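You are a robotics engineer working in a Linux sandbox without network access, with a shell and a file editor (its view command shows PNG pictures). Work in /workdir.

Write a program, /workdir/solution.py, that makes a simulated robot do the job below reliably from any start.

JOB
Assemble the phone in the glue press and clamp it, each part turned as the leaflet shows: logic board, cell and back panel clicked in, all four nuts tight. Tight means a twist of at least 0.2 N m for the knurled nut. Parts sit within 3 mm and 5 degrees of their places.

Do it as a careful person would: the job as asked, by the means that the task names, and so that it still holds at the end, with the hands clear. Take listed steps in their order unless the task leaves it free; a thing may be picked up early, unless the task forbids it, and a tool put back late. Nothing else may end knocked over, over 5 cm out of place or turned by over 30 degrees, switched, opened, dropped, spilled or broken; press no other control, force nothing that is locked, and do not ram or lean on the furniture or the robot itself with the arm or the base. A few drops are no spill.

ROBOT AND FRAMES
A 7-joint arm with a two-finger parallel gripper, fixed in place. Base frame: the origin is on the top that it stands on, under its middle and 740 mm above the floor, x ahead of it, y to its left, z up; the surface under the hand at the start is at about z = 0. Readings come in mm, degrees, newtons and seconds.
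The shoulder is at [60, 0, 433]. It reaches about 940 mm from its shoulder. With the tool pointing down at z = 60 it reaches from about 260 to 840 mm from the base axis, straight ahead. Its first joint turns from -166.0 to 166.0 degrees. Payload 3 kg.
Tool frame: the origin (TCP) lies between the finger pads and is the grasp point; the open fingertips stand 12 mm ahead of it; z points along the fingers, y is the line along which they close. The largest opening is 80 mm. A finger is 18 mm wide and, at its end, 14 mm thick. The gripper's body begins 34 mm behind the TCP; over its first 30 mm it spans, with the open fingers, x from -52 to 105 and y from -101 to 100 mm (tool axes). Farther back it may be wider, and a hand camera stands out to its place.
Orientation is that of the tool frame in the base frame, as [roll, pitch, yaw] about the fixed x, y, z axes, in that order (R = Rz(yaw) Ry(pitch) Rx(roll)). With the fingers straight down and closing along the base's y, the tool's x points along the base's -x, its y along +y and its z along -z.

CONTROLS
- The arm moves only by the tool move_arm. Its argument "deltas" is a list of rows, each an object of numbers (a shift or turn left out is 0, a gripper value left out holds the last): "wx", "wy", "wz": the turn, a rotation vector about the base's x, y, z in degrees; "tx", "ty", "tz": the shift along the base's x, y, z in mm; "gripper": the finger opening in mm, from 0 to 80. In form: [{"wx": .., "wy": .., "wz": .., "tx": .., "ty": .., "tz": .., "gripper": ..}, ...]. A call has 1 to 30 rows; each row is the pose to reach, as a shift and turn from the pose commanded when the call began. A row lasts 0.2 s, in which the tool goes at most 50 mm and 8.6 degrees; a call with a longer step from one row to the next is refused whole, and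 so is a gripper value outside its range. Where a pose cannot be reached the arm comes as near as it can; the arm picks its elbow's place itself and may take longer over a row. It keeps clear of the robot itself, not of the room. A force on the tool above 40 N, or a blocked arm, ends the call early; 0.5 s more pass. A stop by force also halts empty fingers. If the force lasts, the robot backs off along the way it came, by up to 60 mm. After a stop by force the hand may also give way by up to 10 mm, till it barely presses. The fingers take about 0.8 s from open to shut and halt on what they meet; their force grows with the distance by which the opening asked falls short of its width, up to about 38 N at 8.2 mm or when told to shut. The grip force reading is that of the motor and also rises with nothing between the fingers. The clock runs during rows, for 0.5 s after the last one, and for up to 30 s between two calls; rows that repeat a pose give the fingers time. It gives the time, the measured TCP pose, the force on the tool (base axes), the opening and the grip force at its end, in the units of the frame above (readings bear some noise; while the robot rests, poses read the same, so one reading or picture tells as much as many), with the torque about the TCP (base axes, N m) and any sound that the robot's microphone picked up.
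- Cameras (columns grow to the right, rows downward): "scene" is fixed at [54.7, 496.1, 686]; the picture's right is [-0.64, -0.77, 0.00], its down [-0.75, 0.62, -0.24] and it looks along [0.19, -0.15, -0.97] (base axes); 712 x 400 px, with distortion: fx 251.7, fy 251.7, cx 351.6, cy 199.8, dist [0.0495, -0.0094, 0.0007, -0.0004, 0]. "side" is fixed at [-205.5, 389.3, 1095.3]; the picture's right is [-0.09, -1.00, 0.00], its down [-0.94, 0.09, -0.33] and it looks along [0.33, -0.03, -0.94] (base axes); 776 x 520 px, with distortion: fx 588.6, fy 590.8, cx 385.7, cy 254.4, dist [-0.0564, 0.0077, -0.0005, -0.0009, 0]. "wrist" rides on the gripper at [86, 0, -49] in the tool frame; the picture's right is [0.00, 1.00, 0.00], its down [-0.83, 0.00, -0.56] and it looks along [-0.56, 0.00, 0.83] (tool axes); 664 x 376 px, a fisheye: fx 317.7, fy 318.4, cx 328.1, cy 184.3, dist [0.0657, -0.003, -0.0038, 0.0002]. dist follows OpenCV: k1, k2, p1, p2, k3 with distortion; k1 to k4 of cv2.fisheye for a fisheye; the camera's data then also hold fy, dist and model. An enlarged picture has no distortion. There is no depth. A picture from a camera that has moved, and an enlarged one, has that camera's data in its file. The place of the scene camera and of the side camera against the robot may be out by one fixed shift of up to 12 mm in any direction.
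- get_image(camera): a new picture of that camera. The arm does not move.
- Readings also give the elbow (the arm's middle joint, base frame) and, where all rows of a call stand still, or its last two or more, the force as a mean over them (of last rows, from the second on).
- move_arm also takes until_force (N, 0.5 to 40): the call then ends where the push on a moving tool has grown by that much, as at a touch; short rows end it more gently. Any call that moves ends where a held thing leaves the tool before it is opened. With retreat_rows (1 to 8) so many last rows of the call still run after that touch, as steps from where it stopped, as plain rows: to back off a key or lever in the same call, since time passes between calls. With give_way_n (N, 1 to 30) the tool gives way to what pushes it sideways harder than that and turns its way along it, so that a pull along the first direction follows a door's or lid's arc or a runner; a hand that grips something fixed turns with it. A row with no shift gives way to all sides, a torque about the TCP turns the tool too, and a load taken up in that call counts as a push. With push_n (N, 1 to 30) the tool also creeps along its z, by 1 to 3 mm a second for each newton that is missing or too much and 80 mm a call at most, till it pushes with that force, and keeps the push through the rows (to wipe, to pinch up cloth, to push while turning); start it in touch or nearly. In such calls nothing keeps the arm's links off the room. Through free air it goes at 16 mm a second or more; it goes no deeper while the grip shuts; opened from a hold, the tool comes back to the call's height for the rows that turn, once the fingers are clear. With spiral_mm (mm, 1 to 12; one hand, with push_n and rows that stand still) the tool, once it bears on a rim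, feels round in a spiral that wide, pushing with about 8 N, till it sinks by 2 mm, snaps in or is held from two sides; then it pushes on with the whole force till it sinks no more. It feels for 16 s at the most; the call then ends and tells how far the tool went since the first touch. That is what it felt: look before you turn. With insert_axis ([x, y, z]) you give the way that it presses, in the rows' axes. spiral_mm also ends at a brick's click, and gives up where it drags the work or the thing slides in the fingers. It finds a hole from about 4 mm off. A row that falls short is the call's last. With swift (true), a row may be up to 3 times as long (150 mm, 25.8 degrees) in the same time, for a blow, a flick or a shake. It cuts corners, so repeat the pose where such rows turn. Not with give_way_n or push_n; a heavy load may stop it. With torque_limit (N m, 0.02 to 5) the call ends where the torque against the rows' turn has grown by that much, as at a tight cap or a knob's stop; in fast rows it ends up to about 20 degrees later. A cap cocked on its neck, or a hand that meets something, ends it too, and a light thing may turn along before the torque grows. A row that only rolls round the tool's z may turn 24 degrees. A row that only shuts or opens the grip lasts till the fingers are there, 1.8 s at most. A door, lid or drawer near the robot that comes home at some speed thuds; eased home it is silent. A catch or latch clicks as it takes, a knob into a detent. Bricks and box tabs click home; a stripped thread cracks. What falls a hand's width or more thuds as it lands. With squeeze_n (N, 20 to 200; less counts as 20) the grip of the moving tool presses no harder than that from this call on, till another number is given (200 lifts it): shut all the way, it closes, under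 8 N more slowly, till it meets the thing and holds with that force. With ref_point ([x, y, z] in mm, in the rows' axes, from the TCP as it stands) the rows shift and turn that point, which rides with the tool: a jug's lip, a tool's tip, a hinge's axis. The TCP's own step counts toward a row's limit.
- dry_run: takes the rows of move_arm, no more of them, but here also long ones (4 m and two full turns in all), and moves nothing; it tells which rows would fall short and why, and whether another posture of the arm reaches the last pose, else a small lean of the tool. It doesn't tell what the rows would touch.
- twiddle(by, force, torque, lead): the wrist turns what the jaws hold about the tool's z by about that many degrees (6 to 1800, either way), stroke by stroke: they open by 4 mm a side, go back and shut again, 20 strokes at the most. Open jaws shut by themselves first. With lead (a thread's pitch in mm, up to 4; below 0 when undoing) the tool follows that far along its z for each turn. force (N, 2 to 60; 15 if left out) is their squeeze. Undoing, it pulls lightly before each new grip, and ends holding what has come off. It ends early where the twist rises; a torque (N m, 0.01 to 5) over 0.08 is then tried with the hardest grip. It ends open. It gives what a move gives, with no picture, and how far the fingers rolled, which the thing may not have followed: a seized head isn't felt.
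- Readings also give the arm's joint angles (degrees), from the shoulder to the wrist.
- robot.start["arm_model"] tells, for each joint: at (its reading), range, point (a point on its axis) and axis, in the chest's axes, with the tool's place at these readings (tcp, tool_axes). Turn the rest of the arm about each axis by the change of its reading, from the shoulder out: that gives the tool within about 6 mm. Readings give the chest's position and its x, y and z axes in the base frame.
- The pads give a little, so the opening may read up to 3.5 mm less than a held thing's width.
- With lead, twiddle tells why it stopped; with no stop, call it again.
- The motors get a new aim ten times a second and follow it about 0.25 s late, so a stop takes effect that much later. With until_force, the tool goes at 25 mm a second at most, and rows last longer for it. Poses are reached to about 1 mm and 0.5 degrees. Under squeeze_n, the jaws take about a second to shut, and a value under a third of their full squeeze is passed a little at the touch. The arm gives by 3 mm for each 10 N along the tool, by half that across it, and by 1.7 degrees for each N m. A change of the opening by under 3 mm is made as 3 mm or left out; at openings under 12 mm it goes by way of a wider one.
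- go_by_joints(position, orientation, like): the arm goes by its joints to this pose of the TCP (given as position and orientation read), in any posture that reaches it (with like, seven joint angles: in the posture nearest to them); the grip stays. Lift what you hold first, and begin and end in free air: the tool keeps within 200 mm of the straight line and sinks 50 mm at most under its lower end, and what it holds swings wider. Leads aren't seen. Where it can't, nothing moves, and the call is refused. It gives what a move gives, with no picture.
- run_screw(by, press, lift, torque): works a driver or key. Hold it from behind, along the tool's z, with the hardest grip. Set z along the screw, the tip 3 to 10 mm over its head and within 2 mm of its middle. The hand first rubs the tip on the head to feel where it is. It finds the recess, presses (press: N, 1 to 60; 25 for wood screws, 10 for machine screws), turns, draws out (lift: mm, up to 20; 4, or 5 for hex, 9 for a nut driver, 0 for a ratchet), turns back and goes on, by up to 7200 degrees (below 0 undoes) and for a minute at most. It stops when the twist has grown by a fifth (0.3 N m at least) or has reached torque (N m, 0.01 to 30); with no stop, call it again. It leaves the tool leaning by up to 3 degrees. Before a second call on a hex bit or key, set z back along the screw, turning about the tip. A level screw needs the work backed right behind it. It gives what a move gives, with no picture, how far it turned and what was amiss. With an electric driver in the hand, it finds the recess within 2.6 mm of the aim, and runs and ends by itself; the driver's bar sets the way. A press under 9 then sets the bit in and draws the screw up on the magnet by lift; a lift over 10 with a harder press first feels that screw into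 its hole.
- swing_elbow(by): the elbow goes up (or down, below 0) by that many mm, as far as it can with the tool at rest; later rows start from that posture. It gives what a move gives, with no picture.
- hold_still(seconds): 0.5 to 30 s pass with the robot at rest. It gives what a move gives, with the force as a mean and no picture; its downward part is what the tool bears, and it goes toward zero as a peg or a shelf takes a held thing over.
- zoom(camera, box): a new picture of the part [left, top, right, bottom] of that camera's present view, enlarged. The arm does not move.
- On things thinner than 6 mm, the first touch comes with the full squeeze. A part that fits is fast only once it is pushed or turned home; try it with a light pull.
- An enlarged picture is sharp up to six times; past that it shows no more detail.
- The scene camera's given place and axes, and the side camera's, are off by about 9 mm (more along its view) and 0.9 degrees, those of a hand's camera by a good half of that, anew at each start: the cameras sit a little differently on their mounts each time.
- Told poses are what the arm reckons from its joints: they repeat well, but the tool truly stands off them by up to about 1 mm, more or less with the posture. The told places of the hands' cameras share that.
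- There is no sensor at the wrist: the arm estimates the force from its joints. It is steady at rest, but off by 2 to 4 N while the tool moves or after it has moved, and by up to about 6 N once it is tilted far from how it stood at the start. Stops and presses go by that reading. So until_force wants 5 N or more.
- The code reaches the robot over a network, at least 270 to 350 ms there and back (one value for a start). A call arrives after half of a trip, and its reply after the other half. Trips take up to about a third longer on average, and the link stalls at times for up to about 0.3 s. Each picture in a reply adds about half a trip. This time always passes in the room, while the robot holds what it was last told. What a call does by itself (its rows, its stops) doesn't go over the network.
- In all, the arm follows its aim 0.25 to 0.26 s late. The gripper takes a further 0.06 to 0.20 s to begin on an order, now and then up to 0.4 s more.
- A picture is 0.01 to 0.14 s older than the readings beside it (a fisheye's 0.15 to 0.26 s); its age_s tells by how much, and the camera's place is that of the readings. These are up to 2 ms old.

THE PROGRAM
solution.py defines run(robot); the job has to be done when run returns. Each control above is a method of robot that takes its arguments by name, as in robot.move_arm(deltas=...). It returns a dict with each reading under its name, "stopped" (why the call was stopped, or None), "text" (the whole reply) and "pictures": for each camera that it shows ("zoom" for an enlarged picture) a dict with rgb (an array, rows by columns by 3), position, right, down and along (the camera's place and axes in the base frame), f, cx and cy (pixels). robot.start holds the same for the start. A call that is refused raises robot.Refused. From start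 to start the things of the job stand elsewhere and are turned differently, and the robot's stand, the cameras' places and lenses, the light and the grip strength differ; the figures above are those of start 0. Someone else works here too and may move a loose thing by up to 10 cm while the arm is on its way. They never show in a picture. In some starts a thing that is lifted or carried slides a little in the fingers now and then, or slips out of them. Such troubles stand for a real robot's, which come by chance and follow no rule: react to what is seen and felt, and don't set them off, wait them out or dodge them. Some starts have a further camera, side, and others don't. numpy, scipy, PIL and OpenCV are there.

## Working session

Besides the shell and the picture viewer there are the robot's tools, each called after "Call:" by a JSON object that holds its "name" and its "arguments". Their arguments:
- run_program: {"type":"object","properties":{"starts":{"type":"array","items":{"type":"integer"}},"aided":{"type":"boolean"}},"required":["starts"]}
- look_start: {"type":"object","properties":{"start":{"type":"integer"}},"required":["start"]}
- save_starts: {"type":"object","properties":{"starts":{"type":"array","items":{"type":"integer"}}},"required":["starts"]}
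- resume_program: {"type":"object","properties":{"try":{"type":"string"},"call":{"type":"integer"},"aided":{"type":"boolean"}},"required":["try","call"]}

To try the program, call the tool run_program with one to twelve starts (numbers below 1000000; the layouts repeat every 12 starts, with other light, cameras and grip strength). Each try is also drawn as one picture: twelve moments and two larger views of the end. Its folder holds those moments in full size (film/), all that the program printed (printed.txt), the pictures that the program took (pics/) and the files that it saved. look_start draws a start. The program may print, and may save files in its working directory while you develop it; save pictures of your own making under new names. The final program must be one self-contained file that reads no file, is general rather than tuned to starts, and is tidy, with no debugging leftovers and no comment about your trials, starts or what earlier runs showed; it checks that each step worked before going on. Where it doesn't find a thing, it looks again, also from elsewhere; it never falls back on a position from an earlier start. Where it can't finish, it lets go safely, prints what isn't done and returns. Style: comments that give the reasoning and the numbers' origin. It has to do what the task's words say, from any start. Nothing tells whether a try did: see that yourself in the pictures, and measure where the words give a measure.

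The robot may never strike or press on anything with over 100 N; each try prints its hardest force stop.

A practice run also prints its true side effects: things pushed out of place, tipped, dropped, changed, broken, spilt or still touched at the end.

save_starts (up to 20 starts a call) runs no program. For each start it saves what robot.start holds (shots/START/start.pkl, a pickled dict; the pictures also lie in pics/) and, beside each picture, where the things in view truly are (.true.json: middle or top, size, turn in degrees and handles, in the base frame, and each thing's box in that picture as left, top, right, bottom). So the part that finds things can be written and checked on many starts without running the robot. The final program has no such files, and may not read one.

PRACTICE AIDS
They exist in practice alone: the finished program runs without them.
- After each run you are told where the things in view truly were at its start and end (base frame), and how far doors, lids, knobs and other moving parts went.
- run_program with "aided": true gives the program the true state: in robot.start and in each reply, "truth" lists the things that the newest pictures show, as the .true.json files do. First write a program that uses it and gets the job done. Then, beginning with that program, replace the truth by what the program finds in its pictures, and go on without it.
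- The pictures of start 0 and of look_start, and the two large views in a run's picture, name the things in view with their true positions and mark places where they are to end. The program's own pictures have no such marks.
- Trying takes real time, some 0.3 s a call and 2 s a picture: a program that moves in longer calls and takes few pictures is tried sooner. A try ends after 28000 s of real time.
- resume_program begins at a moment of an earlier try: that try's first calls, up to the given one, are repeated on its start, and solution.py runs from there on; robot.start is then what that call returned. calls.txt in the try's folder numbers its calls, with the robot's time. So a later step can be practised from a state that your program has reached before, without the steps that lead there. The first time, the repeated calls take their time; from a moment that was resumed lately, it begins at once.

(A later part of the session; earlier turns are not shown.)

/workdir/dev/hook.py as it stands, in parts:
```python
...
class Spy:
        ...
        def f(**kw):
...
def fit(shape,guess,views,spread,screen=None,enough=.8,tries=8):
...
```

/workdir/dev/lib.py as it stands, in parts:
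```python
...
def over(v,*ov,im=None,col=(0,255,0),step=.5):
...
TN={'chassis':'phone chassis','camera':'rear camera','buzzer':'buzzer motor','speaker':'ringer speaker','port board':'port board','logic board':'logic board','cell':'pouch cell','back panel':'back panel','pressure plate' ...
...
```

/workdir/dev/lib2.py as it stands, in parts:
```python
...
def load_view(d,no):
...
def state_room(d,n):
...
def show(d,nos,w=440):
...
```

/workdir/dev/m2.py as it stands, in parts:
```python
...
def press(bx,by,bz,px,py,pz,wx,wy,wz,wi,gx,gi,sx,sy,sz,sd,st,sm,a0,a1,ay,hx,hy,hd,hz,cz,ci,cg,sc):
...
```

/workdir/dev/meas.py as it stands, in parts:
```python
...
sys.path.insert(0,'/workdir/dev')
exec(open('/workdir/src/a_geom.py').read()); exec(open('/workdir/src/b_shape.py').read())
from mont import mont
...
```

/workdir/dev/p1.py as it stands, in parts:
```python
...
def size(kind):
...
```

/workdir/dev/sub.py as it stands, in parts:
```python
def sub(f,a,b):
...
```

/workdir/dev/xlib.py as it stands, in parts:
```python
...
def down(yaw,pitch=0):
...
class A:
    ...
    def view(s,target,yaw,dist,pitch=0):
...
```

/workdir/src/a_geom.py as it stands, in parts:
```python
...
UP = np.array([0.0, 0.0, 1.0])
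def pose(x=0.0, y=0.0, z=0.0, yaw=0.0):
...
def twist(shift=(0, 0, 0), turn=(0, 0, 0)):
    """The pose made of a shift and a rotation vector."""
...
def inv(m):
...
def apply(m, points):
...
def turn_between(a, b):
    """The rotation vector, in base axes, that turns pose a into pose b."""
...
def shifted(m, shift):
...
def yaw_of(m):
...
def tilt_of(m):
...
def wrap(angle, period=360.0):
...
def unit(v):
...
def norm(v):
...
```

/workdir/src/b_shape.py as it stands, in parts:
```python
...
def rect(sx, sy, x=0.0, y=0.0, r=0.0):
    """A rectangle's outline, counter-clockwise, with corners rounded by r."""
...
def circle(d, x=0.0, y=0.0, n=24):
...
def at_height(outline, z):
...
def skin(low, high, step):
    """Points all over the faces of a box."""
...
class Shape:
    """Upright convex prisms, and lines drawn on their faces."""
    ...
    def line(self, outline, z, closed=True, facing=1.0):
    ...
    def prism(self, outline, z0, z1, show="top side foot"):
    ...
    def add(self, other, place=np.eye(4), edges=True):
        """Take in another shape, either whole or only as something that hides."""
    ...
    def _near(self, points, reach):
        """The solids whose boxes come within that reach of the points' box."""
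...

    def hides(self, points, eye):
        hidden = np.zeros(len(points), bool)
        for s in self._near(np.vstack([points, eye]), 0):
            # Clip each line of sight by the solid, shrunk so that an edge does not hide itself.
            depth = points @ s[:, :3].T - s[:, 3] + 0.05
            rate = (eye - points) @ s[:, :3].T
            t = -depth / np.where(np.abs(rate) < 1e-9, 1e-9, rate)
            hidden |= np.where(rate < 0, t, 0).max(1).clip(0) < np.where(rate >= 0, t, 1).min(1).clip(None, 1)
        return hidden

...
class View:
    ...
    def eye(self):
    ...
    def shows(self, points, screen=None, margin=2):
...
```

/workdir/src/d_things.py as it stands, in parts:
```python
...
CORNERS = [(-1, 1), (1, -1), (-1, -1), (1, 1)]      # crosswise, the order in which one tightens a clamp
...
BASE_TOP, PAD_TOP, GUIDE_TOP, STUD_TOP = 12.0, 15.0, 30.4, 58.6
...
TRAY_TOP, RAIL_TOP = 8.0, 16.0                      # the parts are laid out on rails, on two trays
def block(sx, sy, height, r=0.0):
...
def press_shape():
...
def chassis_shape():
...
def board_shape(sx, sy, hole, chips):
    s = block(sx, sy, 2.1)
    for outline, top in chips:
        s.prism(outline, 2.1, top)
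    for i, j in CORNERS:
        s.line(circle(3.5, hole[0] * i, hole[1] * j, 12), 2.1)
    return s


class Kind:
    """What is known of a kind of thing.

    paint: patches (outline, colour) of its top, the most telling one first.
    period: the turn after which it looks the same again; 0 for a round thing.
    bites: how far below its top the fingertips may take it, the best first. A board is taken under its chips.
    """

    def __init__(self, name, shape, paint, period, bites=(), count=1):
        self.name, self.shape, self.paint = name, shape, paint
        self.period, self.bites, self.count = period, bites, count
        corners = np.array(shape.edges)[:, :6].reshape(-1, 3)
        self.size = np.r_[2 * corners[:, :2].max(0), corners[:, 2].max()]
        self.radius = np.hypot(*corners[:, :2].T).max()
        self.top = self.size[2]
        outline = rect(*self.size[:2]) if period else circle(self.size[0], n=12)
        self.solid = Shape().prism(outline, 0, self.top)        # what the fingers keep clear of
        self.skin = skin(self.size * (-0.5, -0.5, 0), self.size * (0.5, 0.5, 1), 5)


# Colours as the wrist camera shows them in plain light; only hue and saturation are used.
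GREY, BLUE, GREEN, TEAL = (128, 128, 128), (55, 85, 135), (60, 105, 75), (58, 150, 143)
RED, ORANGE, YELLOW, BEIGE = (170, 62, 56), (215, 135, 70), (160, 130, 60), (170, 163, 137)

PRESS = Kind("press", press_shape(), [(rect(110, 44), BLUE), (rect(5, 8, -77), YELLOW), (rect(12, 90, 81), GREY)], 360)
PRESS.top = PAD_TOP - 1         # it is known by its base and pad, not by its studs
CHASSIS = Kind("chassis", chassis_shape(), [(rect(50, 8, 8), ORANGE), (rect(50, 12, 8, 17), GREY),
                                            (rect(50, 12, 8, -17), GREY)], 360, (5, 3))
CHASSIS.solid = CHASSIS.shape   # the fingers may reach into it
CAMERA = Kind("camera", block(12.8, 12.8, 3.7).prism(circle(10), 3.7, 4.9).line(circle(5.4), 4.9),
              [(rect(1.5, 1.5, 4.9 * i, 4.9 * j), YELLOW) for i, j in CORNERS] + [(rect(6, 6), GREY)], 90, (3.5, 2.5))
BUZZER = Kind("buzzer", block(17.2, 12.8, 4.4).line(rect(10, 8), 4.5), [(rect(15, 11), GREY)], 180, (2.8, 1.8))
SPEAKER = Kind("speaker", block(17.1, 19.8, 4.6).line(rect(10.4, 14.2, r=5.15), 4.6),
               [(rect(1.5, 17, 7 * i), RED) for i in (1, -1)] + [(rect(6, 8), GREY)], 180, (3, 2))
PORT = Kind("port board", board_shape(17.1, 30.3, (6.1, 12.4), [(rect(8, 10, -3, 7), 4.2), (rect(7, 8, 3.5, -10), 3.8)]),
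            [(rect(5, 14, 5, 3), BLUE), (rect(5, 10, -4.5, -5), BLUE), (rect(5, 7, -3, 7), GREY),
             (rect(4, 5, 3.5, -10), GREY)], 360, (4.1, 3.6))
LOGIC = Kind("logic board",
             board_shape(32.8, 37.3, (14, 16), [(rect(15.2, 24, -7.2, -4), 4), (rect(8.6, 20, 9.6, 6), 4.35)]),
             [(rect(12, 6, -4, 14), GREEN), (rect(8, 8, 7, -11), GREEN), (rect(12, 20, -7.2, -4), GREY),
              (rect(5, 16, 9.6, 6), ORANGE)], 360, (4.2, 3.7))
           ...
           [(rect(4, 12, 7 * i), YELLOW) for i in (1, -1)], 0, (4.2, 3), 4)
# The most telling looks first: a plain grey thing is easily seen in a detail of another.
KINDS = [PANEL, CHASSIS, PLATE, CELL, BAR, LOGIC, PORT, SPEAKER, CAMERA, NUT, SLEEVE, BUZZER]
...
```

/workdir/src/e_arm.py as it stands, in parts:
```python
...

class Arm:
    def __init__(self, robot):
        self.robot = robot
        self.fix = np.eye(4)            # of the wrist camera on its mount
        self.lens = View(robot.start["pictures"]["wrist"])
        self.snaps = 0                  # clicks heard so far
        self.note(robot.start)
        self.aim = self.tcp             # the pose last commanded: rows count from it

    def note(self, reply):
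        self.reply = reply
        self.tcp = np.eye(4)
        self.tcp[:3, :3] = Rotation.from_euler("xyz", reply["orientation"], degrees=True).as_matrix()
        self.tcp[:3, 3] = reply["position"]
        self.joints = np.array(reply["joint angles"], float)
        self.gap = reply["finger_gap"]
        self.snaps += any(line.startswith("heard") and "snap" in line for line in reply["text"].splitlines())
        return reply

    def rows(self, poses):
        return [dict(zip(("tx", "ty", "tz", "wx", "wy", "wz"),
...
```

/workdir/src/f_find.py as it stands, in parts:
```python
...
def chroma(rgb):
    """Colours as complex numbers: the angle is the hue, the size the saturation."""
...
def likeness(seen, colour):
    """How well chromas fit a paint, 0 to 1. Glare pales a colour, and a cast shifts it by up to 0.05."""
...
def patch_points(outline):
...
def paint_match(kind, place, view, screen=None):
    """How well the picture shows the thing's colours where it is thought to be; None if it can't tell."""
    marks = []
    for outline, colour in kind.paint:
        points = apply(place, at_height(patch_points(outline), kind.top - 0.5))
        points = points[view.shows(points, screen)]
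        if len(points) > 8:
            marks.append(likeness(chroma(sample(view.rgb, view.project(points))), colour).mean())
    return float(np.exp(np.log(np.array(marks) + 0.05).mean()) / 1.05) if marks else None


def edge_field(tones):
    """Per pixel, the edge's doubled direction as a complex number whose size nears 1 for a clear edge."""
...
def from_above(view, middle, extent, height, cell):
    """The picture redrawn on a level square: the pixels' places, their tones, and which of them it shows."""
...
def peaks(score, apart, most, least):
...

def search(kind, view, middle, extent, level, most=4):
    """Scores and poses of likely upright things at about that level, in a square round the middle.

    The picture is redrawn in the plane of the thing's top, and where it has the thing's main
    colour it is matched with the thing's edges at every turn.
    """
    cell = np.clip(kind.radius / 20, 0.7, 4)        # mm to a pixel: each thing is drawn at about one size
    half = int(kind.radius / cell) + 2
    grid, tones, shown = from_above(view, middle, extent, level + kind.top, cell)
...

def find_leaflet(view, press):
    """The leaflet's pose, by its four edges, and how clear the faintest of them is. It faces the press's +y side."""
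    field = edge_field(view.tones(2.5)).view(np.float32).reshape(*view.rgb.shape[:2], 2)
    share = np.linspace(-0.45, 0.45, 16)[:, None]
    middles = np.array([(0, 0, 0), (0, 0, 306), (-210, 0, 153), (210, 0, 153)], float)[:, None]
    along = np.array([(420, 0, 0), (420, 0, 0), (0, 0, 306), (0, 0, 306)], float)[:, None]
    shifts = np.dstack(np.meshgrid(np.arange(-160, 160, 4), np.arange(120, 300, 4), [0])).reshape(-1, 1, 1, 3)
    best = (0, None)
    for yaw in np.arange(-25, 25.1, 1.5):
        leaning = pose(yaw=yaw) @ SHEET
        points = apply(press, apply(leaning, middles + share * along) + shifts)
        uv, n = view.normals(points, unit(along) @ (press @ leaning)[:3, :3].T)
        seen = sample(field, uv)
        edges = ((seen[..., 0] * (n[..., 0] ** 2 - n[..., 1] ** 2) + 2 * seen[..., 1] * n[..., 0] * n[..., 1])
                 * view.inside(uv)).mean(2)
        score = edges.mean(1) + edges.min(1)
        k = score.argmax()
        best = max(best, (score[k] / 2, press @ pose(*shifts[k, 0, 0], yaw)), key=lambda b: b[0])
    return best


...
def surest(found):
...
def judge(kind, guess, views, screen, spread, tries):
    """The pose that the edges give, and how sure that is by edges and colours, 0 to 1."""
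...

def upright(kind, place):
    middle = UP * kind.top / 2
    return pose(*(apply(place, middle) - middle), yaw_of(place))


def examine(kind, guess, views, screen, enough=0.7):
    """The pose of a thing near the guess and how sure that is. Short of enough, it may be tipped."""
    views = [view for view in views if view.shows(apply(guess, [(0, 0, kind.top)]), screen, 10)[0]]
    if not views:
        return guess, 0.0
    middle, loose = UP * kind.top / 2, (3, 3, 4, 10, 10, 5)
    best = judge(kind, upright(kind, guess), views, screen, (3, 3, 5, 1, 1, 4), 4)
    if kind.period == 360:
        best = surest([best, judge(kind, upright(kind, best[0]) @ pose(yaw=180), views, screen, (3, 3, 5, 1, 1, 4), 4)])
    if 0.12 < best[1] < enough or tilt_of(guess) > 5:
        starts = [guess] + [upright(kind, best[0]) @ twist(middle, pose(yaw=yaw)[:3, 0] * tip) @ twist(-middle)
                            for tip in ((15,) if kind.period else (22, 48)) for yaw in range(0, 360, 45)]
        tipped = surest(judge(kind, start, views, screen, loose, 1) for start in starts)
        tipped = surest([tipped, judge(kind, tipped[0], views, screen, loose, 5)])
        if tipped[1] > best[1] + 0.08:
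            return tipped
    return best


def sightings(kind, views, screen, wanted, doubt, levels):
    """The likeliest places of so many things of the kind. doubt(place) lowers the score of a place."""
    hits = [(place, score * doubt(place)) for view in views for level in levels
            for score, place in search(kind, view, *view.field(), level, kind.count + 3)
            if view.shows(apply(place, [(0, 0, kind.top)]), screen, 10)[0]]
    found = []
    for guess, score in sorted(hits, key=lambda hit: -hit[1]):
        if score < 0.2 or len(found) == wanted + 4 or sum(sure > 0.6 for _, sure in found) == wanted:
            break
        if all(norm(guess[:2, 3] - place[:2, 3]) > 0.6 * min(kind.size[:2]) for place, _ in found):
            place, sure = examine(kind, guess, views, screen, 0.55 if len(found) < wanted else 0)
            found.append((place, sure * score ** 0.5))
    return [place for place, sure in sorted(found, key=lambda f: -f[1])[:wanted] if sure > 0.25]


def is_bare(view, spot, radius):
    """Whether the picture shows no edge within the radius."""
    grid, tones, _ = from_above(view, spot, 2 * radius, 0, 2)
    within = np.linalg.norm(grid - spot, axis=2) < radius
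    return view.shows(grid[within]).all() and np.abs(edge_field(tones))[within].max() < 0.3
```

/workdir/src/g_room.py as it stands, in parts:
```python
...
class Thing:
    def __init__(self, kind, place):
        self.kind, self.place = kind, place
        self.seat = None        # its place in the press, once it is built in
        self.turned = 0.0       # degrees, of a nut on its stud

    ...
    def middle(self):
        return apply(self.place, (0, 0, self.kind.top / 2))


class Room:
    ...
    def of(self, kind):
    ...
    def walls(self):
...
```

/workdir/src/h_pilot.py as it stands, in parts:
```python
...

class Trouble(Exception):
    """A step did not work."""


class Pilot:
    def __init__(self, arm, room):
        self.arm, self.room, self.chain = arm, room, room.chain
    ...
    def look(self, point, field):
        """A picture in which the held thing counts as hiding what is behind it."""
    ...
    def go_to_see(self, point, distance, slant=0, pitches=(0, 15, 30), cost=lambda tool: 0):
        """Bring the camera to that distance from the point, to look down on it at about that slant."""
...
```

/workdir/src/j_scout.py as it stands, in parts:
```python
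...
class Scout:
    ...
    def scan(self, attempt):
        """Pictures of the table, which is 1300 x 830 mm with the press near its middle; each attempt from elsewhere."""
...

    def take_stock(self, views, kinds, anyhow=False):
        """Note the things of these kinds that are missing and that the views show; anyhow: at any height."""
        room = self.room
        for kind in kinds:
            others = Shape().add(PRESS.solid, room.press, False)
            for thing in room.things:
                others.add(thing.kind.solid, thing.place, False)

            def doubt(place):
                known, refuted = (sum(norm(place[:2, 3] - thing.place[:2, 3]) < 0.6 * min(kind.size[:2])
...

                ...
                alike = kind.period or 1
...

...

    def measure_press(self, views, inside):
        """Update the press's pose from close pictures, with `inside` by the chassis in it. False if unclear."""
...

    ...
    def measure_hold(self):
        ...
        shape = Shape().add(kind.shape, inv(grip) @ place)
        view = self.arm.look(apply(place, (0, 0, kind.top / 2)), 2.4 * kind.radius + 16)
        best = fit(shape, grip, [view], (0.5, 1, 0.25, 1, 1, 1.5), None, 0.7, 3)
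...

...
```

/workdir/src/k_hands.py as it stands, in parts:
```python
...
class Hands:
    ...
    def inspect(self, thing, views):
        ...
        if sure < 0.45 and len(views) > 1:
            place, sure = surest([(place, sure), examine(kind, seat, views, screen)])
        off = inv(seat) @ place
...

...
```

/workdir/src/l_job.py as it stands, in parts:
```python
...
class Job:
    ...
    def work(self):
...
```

```bash
cd /workdir; cp -r src /tmp/src_025; python3 - <<'E'
exec(open('dev/sub.py').read())
# ---- shapes
sub('src/b_shape.py','''    def hides(self, points, eye):''','''    def heights(self, points):
        """The level of the highest solid at each point's x and y, or the table's."""
        tops = np.zeros(len(points))
        for s in self._near(points, (0, 0, 2000)):
            rise = np.where(np.abs(s[:, 2]) < 1e-9, 1e-9, s[:, 2])
            z = (s[:, 3] - points[:, :2] @ s[:, :2].T) / rise
            top = z[:, rise > 0].min(1)
            tops = np.maximum(tops, top * (top > z[:, rise < 0].max(1)))
        return tops

    def hides(self, points, eye):''')
# ---- things
sub('src/d_things.py','''        s.line(circle(3.5, hole[0] * i, hole[1] * j, 12), 2.1)
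''','''        outline = circle(3.5, hole[0] * i, hole[1] * j, 12)
        s.line(outline, 2.1).line(outline, 0, facing=-1)
''')
s=open('src/d_things.py').read()
a=s.index('class Kind:'); b=s.index('# The most telling looks first')
s=s[:a]+'''class Kind:
    """What is known of a kind of thing.

    paint: patches (outline, colour) of its top, the most telling one first.
    under: the colour of its other faces.
    period: the turn after which it looks the same again; 0 for a round thing.
    bites: how far below its top the fingertips may take it, the best first. A board is taken under its chips.
    ups: the directions in it that may point up once it is built in.
    chips: where else it can be taken, each as the fingers' yaw, x, y and the width between them.
    """

    def __init__(self, name, shape, paint, under, period, bites=(), count=1, ups=(UP,), chips=()):
        self.name, self.shape, self.paint, self.under = name, shape, paint, under
        self.period, self.bites, self.count, self.ups, self.chips = period, bites, count, np.array(ups), chips
        corners = np.array(shape.edges)[:, :6].reshape(-1, 3)
        self.size = np.r_[2 * corners[:, :2].max(0), corners[:, 2].max()]
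        self.radius = np.hypot(*corners[:, :2].T).max()
        self.top = self.size[2]
        self.middle = UP * self.top / 2
        outline = rect(*self.size[:2]) if period else circle(self.size[0], n=12)
        self.solid = shape if chips else Shape().prism(outline, 0, self.top)        # what the fingers keep clear of
        self.skin = skin(self.size * (-0.5, -0.5, 0), self.size * (0.5, 0.5, 1), 5)

    def turned(self, place, turn):
        """The pose after a turn, given in base axes, about the thing's middle."""
        middle = apply(place, self.middle)
        return twist(middle, turn) @ twist(-middle) @ place

    def levelled(self, place):
        """The nearest pose that has a face of its box down."""
        up = place[2, :3]
        face = np.eye(3)[np.abs(up).argmax()] * np.sign(up)
        if not self.period and abs(up[2]) < 0.5 ** 0.5:
            face = unit(up * (1, 1, 0))
        axis = np.cross(place[:3, :3] @ face, UP)
        return self.turned(place, unit(axis) * np.degrees(np.arcsin(norm(axis))))

    def lowest(self, place):
        if self.period:
            return apply(place, self.skin)[:, 2].min()
        return place[2, 3] + min(0, self.top * place[2, 2]) - self.radius * norm(place[2, :2])


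# Colours as the wrist camera shows them in plain light; only hue and saturation are used.
GREY, BLUE, GREEN, TEAL = (128, 128, 128), (55, 85, 135), (60, 105, 75), (58, 150, 143)
RED, ORANGE, YELLOW, BEIGE = (170, 62, 56), (215, 135, 70), (160, 130, 60), (170, 163, 137)

PRESS = Kind("press", press_shape(),
             [(rect(110, 44), BLUE), (rect(5, 8, -77), YELLOW), (rect(12, 90, 81), GREY)], GREY, 360)
PRESS.top = PAD_TOP - 1         # it is known by its base and pad, not by its studs
CHASSIS = Kind("chassis", chassis_shape(),
               [(rect(50, 8, 8), ORANGE), (rect(50, 12, 8, 17), GREY), (rect(50, 12, 8, -17), GREY)], GREY, 360, (5, 3))
CHASSIS.solid = CHASSIS.shape   # the fingers may reach into it
CAMERA = Kind("camera", block(12.8, 12.8, 3.7).prism(circle(10), 3.7, 4.9).line(circle(5.4), 4.9),
              [(rect(1.5, 1.5, 4.9 * i, 4.9 * j), YELLOW) for i, j in CORNERS] + [(rect(6, 6), GREY)],
              YELLOW, 90, (3.5, 2.5))
BUZZER = Kind("buzzer", block(17.2, 12.8, 4.4).line(rect(10, 8), 4.5), [(rect(15, 11), GREY)], GREY, 180, (2.8, 1.8))
SPEAKER = Kind("speaker", block(17.1, 19.8, 4.6).line(rect(10.4, 14.2, r=5.15), 4.6),
               [(rect(1.5, 17, 7 * i), RED) for i in (1, -1)] + [(rect(6, 8), GREY)], RED, 180, (3, 2))
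PORT = Kind("port board",
            board_shape(17.1, 30.3, (6.1, 12.4), [(rect(8, 10, -3, 7), 4.2), (rect(7, 8, 3.5, -10), 3.8)]),
            [(rect(5, 14, 5, 3), BLUE), (rect(5, 10, -4.5, -5), BLUE), (rect(5, 7, -3, 7), GREY),
             (rect(4, 5, 3.5, -10), GREY)], BLUE, 360, (4.1, 3.6), chips=[(90, -3, 7, 8), (0, 0.5, -1, 26)])
LOGIC = Kind("logic board",
             board_shape(32.8, 37.3, (14, 16), [(rect(15.2, 24, -7.2, -4), 4), (rect(8.6, 20, 9.6, 6), 4.35)]),
             [(rect(12, 6, -4, 14), GREEN), (rect(8, 8, 7, -11), GREEN), (rect(12, 20, -7.2, -4), GREY),
              (rect(5, 16, 9.6, 6), ORANGE)], GREEN, 360, (4.2, 3.7), chips=[(90, -0.45, 2, 28.7), (0, -7.2, -4, 24)])
CELL = Kind("cell", block(63.4, 52.8, 4.5).line([(-25.4, -26.4), (-25.4, 26.4)], 4.5, False),
            [(rect(3, 46, -28.5), YELLOW), (rect(50, 46, 3), GREY)], GREY, 360, (2.8, 1.8))
PANEL = Kind("back panel", block(124, 58, 1.5, 4).line(circle(13, -53.3, 20), 1.5).line(circle(9.5, -53.3, 20), 1.5),
             [(rect(86, 50), TEAL), (rect(5, 5, 53.3, -20), TEAL), (rect(5, 5, -53.3, 20), GREY)],
             TEAL, 360, (3.5, 2, 0.9))
PLATE = Kind("pressure plate", Shape().prism(rect(123, 57, r=4), 0, 3, "foot").prism(rect(123, 57, r=4), 3, 10),
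             [(rect(112, 48), BEIGE)], GREY, 180, (7, 4))
SLEEVE = Kind("sleeve", Shape().prism(circle(15), 0, 22.5, "side foot").line(circle(14), 23).line(circle(7.2), 23)
              .line(circle(7.2), 0, facing=-1), [(rect(9, 9), GREY)], GREY, 0, (10, 6), 4, (UP, -UP))
BAR = Kind("bar", block(20, 118, 10, 3).line(circle(7.2, 0, 47), 10).line(circle(7.2, 0, -47), 10),
           [(rect(14, 80), RED)], RED, 180, (6.5, 4), 2, (UP, -UP))
NUT = Kind("nut", Shape().prism(circle(14), 0, 5, "side foot").prism(circle(25.5), 5, 12, "side foot")
           .line(circle(22.9), 13).line(circle(6.5), 13).line(circle(6.5), 0, facing=-1),
           [(rect(4, 12, 7 * i), YELLOW) for i in (1, -1)], YELLOW, 0, (4.2, 3), 4)
'''+s[b:]
open('src/d_things.py','w').write(s)

# ---- arm
sub('src/h_pilot.py','''class Trouble(Exception):
    """A step did not work."""


''','')
sub('src/e_arm.py','''class Arm:
''','''class Trouble(Exception):
    """A step did not work."""


class Arm:
''')
sub('src/e_arm.py','''        return reply

    def rows''','''        if "left the tool" in (reply.get("stopped") or ""):
            self.aim = self.tcp
            raise Trouble("it has slipped out of the fingers")
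        return reply

    def rows''')

# ---- finding
sub('src/f_find.py','''    marks = []
    for outline, colour in kind.paint:
        points = apply(place, at_height(patch_points(outline), kind.top - 0.5))
        points = points[view.shows(points, screen)]''','''    patches = [(at_height(patch_points(outline), kind.top - 0.5), colour) for outline, colour in kind.paint]
    facing = unit(apply(inv(place), view.eye) - kind.middle)[2]
    if facing < 0.3:        # its top is turned away
        patches = [((kind.skin - kind.middle) * 0.6 + kind.middle, kind.under)] if facing < -0.3 or not kind.period else []
    marks = []
    for points, colour in patches:
        points = apply(place, points)
        points = points[view.shows(points, screen)]''')
s=open('src/f_find.py').read()
a=s.index('def search('); b=s.index('def find_leaflet')
s=s[:a]+'''def tumbles(kind):
    """Turns that tip a thing every way, some 25 degrees apart, less those that look alike."""
    turns = [np.eye(4)]
    for tip in (25, 48, 70, 90, 115, 135, 155, 180)[:4 if len(kind.ups) > 1 else 8]:
        sides = np.arange(0, kind.period or 1, 45 if 40 < tip < 140 else 90 if tip < 180 else 360)
        turns += [twist(turn=pose(yaw=side)[:3, 0] * tip) for side in sides]
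    return turns


def edge_wealth(kind, place, eye):
    """How much edge the thing shows, against what it shows from above: a fit that explains more is worth more."""
    def length(eye):
        points, along = kind.shape.seen(eye, kind.radius / 20)
        return np.linalg.norm(np.cross(along, unit(eye - points)), axis=1).sum()

    return (length(apply(inv(place), eye)) / length((UP + 0.01) * 1e5)) ** 0.5


def search(kind, view, middle, extent, level, most=4, tumbled=False):
    """Scores and poses of likely things at about that level, in a square round the middle: upright ones, or any.

    The picture is redrawn in the plane of the thing's top, and where it has the thing's main
    colour it is matched with the thing's edges at every turn.
    """
    cell = np.clip(kind.radius / 20, 0.7, 4)        # mm to a pixel: each thing is drawn at about one size
    half = int((norm(kind.size) / 2 if tumbled else kind.radius) / cell) + 2
    anchor = kind.middle if tumbled else UP * kind.top
    grid, tones, shown = from_above(view, middle, extent, level + anchor[2], cell)
    outline, colour = kind.paint[0]
    seen = chroma(np.exp(tones) - 40)
    coloured = np.maximum(likeness(seen, colour), tumbled * likeness(seen, kind.under))
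    coloured = cv2.GaussianBlur(np.float32(coloured * shown), (0, 0), 0.8)
    coloured = cv2.dilate(coloured, np.ones((2 * int(norm(outline.mean(0)) / cell) + 3,) * 2, np.uint8))
    rows, columns = np.nonzero(coloured > 0.3)
    if not len(rows):
        return []
    crop = np.s_[max(rows.min() - half, 0):rows.max() + half, max(columns.min() - half, 0):columns.max() + half]
    grid, coloured, field = grid[crop], coloured[crop], edge_field(tones[crop]) * shown[crop]
    padded = [fft.next_fast_len(n + half) for n in field.shape]
    spectrum = fft.fft2(field, padded)
    best, best_turn, turns = np.zeros(field.shape), np.zeros(field.shape, int), []
    for tip in tumbles(kind) if tumbled else [np.eye(4)]:
        points, along = kind.shape.seen(tip[2, :3] * 1e5, cell / 2)
        near = np.abs(points[:, 2] - kind.top) < (np.inf if tumbled else 5.5 if kind is CHASSIS else 3)
        edges, along = apply(tip, points[near] - anchor) @ (1, 1j, 0) / cell, apply(tip, along[near]) @ (1, 1j, 0)
        weight = (edge_wealth(kind, tip, UP * 1e5) if tumbled else 1) / np.abs(along).sum()
        normals = -along ** 2 / (np.abs(along) + 1e-9) * weight
        # The rim moves by 2.3 pixels a step.
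        for yaw in np.arange(0, 360 if abs(tip[2, 2]) < 0.99 else kind.period or 1, min(10, 130 / half)):
            turn = np.exp(1j * np.radians(yaw))
            kernel = np.zeros(padded, np.complex64)
            np.add.at(kernel, (np.rint((edges * turn).imag).astype(int), np.rint((edges * turn).real).astype(int)),
                      normals * turn ** 2)
            score = fft.ifft2(spectrum * fft.fft2(kernel).conj()).real[:len(best), :best.shape[1]]
            best_turn[score > best] = len(turns)
            best = np.maximum(best, score)
            turns.append(pose(yaw=yaw) @ tip @ twist(-anchor))
    return [(score, shifted(turns[best_turn[at]], grid[at]))
            for score, at in peaks(best * coloured, 0.6 * min(kind.size[:2]) / cell, most, 0.15)]


'''+s[b:]
a=s.index('def upright('); b=s.index('def is_bare')
s=s[:a]+'''def upright(kind, place):
    return pose(*(apply(place, kind.middle) - kind.middle), yaw_of(place))


def examine(kind, guess, views, screen, enough=0.7):
    """The pose of a thing near the guess and how sure that is. Short of enough, it may be tipped."""
    level, loose = (3, 3, 5, 1, 1, 4), (3, 3, 4, 10, 10, 5)
    best = judge(kind, upright(kind, guess), views, screen, level, 4)
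    if kind.period == 360:
        best = surest([best, judge(kind, upright(kind, best[0]) @ pose(yaw=180), views, screen, level, 4)])
    if 0.12 < best[1] < enough or tilt_of(guess) > 5:
        starts = [guess] + [kind.turned(upright(kind, best[0]), pose(yaw=yaw)[:3, 0] * tip)
                            for tip in ((15,) if kind.period else (22, 48)) for yaw in range(0, 360, 45)]
        tipped = surest(judge(kind, start, views, screen, loose, 1) for start in starts)
        tipped = surest([tipped, judge(kind, tipped[0], views, screen, loose, 5)])
        if tipped[1] > best[1] + 0.08:
            return tipped
    return best


def examine_stray(kind, guess, views, screen):
    """The same for a thing that has fallen: it may lie on any face, and its outline is the same turned over."""
    def weigh(start, spread, tries):
        place, sure = judge(kind, start, views, screen, spread, tries)
        return place, sure, sure * np.mean([edge_wealth(kind, place, view.eye) for view in views])

    def best_of(starts, spread, tries):
        return max((weigh(start, spread, tries) for start in starts), key=lambda found: found[2])

    loose = (4, 4, 4, 10, 10, 8)
    # Seen from one side, a flat thing looks the same when it is tipped as far the other way.
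    sight = unit(views[-1].eye - apply(guess, kind.middle))
    across = np.cross(guess[:3, 2], sight) * np.sign(guess[:3, 2] @ sight)
    mirrored = kind.turned(guess, unit(across) * 2 * np.degrees(np.arcsin(min(norm(across), 1))))
    best = best_of([guess, kind.levelled(guess), mirrored], loose, 4)
    if len(kind.ups) == 1:
        axes = best[0][:3, :3].T[:3 if kind.period == 360 else 2 if kind.period else 1]
        other = best_of([kind.turned(best[0], 180 * axis) for axis in axes], loose, 4)
        best = other if other[2] > best[2] + 0.02 else best
    return best[0], min(best[1:])


def showing(views, point, screen):
    return [view for view in views if view.shows(point[None], screen, 10)[0]]


def sightings(kind, views, screen, wanted, doubt, levels, tumbled):
    """The likeliest places of so many things of the kind. doubt(place) lowers the score of a place."""
    hits = [(place, score * doubt(place)) for view in views for level in levels
            for score, place in search(kind, view, *view.field(), level, kind.count + 3 + 4 * tumbled, tumbled)
            if showing([view], apply(place, kind.middle), screen)]
    found = []
    for guess, score in sorted(hits, key=lambda hit: -hit[1]):
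        if score < 0.2 or len(found) == wanted + 4 or sum(sure > 0.6 for _, sure in found) == wanted and not tumbled:
            break
        middle = apply(guess, kind.middle)
        if all(norm((middle - apply(place, kind.middle))[:2]) > 0.6 * min(kind.size[:2]) for place, _ in found):
            seen = showing(views, middle, screen)
            place, sure = (examine_stray(kind, guess, seen, screen) if tumbled else
                           examine(kind, guess, seen, screen, 0.55 if len(found) < wanted else 0))
            found.append((place, sure * score ** 0.5))
    return [place for place, sure in sorted(found, key=lambda f: -f[1])[:wanted] if sure > 0.25]


'''+s[b:]
open('src/f_find.py','w').write(s)

# ---- room
sub('src/g_room.py','''    def __init__(self, kind, place):
        self.kind, self.place = kind, place
        self.seat = None        # its place in the press, once it is built in
''','''    def __init__(self, kind, place, stray=False):
        self.kind, self.place = kind, place
        self.stray = stray      # whether it is no longer as it was laid out
        self.seat = None        # its place in the press, once it is built in
        self.fumbles = 0        # how often the fingers have failed to take it where it lies
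''')
sub('src/g_room.py','''apply(self.place, (0, 0, self.kind.top / 2))''','''apply(self.place, self.kind.middle)''')

# ---- scout
s=open('src/j_scout.py').read()
a=s.index('    def take_stock('); b=s.index('    def measure_press')
s=s[:a]+'''    def take_stock(self, views, kinds, stray=False):
        """Note the things of these kinds that are missing and that the views show."""
        room = self.room
        for kind in kinds:
            others = Shape().add(PRESS.solid, room.press, False)
            for thing in room.things:
                others.add(thing.kind.solid, thing.place, False)

            def doubt(place):
                middle = apply(place, kind.middle)
                known, refuted = (sum(norm((middle - thing.middle)[:2]) < 0.6 * min(kind.size[:2])
                                      for thing in things if thing.kind is kind) for things in (room.things, self.mirages))
                on_another = others.heights(middle[None])[0] > 0
                return 0 if known else 0.6 ** refuted * (0.9 if stray else 0.6) ** on_another

            wanted = kind.count - len(room.of(kind))
            levels = (TRAY_TOP, GUIDE_TOP) if stray else (RAIL_TOP if kind.period else TRAY_TOP / 2,)
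            for place in sightings(kind, views, room.walls(), wanted, doubt, levels, stray) if wanted else ():
                if tilt_of(place) < 60:
                    # Of the turns that look alike, take the one that is laid out as it is to be built in.
                    off = yaw_of(place) - yaw_of(room.press)
                    place = place @ pose(yaw=wrap(off, kind.period or 1) - off)
                room.things.append(Thing(kind, place, stray))

    def miss(self, thing):
        self.room.things.remove(thing)
        self.last_seen = thing.middle

    def seek(self, kind):
        """Find a missing thing: first round the place where it was, from two sides, then on the whole table."""
        count, near, self.last_seen = len(self.room.of(kind)), self.last_seen, None
        for distance, slant in ((300, 0), (330, 30)) if near is not None else ():
            spot = np.r_[near[:2], 10]
            if self.pilot.go_to_see(spot, distance, slant):
                self.take_stock([self.pilot.look(spot, 330)], [kind], True)
                if len(self.room.of(kind)) > count:
                    return
        for attempt in range(3):
            self.scan(attempt)
            self.take_stock(self.overview, [kind], True)
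            if len(self.room.of(kind)) > count:
                return
        raise Trouble(f"no {kind.name} was found")

    def measure(self, thing, views):
        """Update a loose thing's pose from close pictures. False if they, or the newest, do not show it."""
        kind, screen = thing.kind, self.room.screen(thing)
        newest, views = views[-1:], showing(views, apply(thing.place, UP * kind.top), screen)
        if not views:
            return False
        place, sure = (examine_stray(kind, thing.place, views, screen) if thing.stray else
                       examine(kind, thing.place, views, screen, 0.7 if kind.period else 0.83))
        flat = kind.levelled(place)
        if norm(turn_between(flat, place)) < 3:
            # It lies flat, so at one of the known levels.
            levels = np.r_[self.room.press[2, 3] + np.array([0, TRAY_TOP, RAIL_TOP]), screen.heights(apply(flat, kind.skin))]
            rises = levels - kind.lowest(flat)
            own = np.abs(flat[2, :3])
            flat = judge(kind, shifted(flat, UP * rises[np.abs(rises).argmin()]), views, screen,
                         np.r_[2 - 1.6 * own, 0.3 + 1.7 * own], 4)
            place, sure = flat if flat[1] > sure - 0.08 else (place, sure)
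        if sure < 0.45 or fit(kind.shape, place, newest, (0.3,) * 6, screen, tries=1)[1] < 0.35:
            return False
        thing.place = place if kind.period else place @ pose(yaw=yaw_of(inv(place) @ thing.place))
        return True

'''+s[b:]
s=s.replace("view = self.arm.look(apply(place, (0, 0, kind.top / 2)), 2.4 * kind.radius + 16)","view = self.arm.look(apply(place, kind.middle), 2.4 * kind.radius + 16)")
open('src/j_scout.py','w').write(s)
sub('src/k_hands.py','''place, sure = surest([(place, sure), examine(kind, seat, views, screen)])''','''place, sure = surest([(place, sure), examine(kind, seat, views, screen)])''')
E
cat > dev/t11.py <<'E'
exec(open('/workdir/dev/lib2.py').read())
for d,no,k,st in (('025_start4',227,LOGIC,212),('025_start7',222,PORT,206),('025_start7',172,SPEAKER,152),('025_start9',549,NUT,534),('025_start9',340,PLATE,304)):
    room=state_room(d,st); v=load_view(d,no); t=time.time()
    r=sightings(k,[v],room.walls(),1+3*(k is NUT),lambda p:1,(8,30),True)
    print(d,k.name,[(apply(p,k.middle).round(),round(tilt_of(p)),round(yaw_of(p))) for p in r],round(time.time()-t,1),[(x['centre'],x['tilt'],x['yaw']) for x in v.truth if x['name']==TN[k.name]])
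E
OMP_NUM_THREADS=1 python3 dev/t11.py
```

```text
025_start4 logic board [(array([ 455., -296.,    7.]), 92, -43)] 3.9 [([488.0, -315.0, 9.0], 16, -141.0)]
025_start7 port board [(array([ 202., -209.,   12.]), 101, -32)] 58.5 [([216.0, -210.0, 20.0], 0, 3.0)]
025_start7 speaker [(array([ 350., -125.,    4.]), 6, -87)] 13.3 [([350.0, -125.0, 2.0], 0, -88.0)]
025_start9 nut [(array([ 227., -427.,    9.]), 2, 87), (array([ 155., -276.,   24.]), 3, -177), (array([  71., -455.,   32.]), 30, 128), (array([  21., -389.,   33.]), 83, -95)] 12.3 [([14.0, -387.0, 12.0], 51, -62.0)]
025_start9 pressure plate [(array([ 452., -231.,   32.]), 1, 179)] 3.3 [([450.0, -232.0, 30.0], 0, 180.0)]
```

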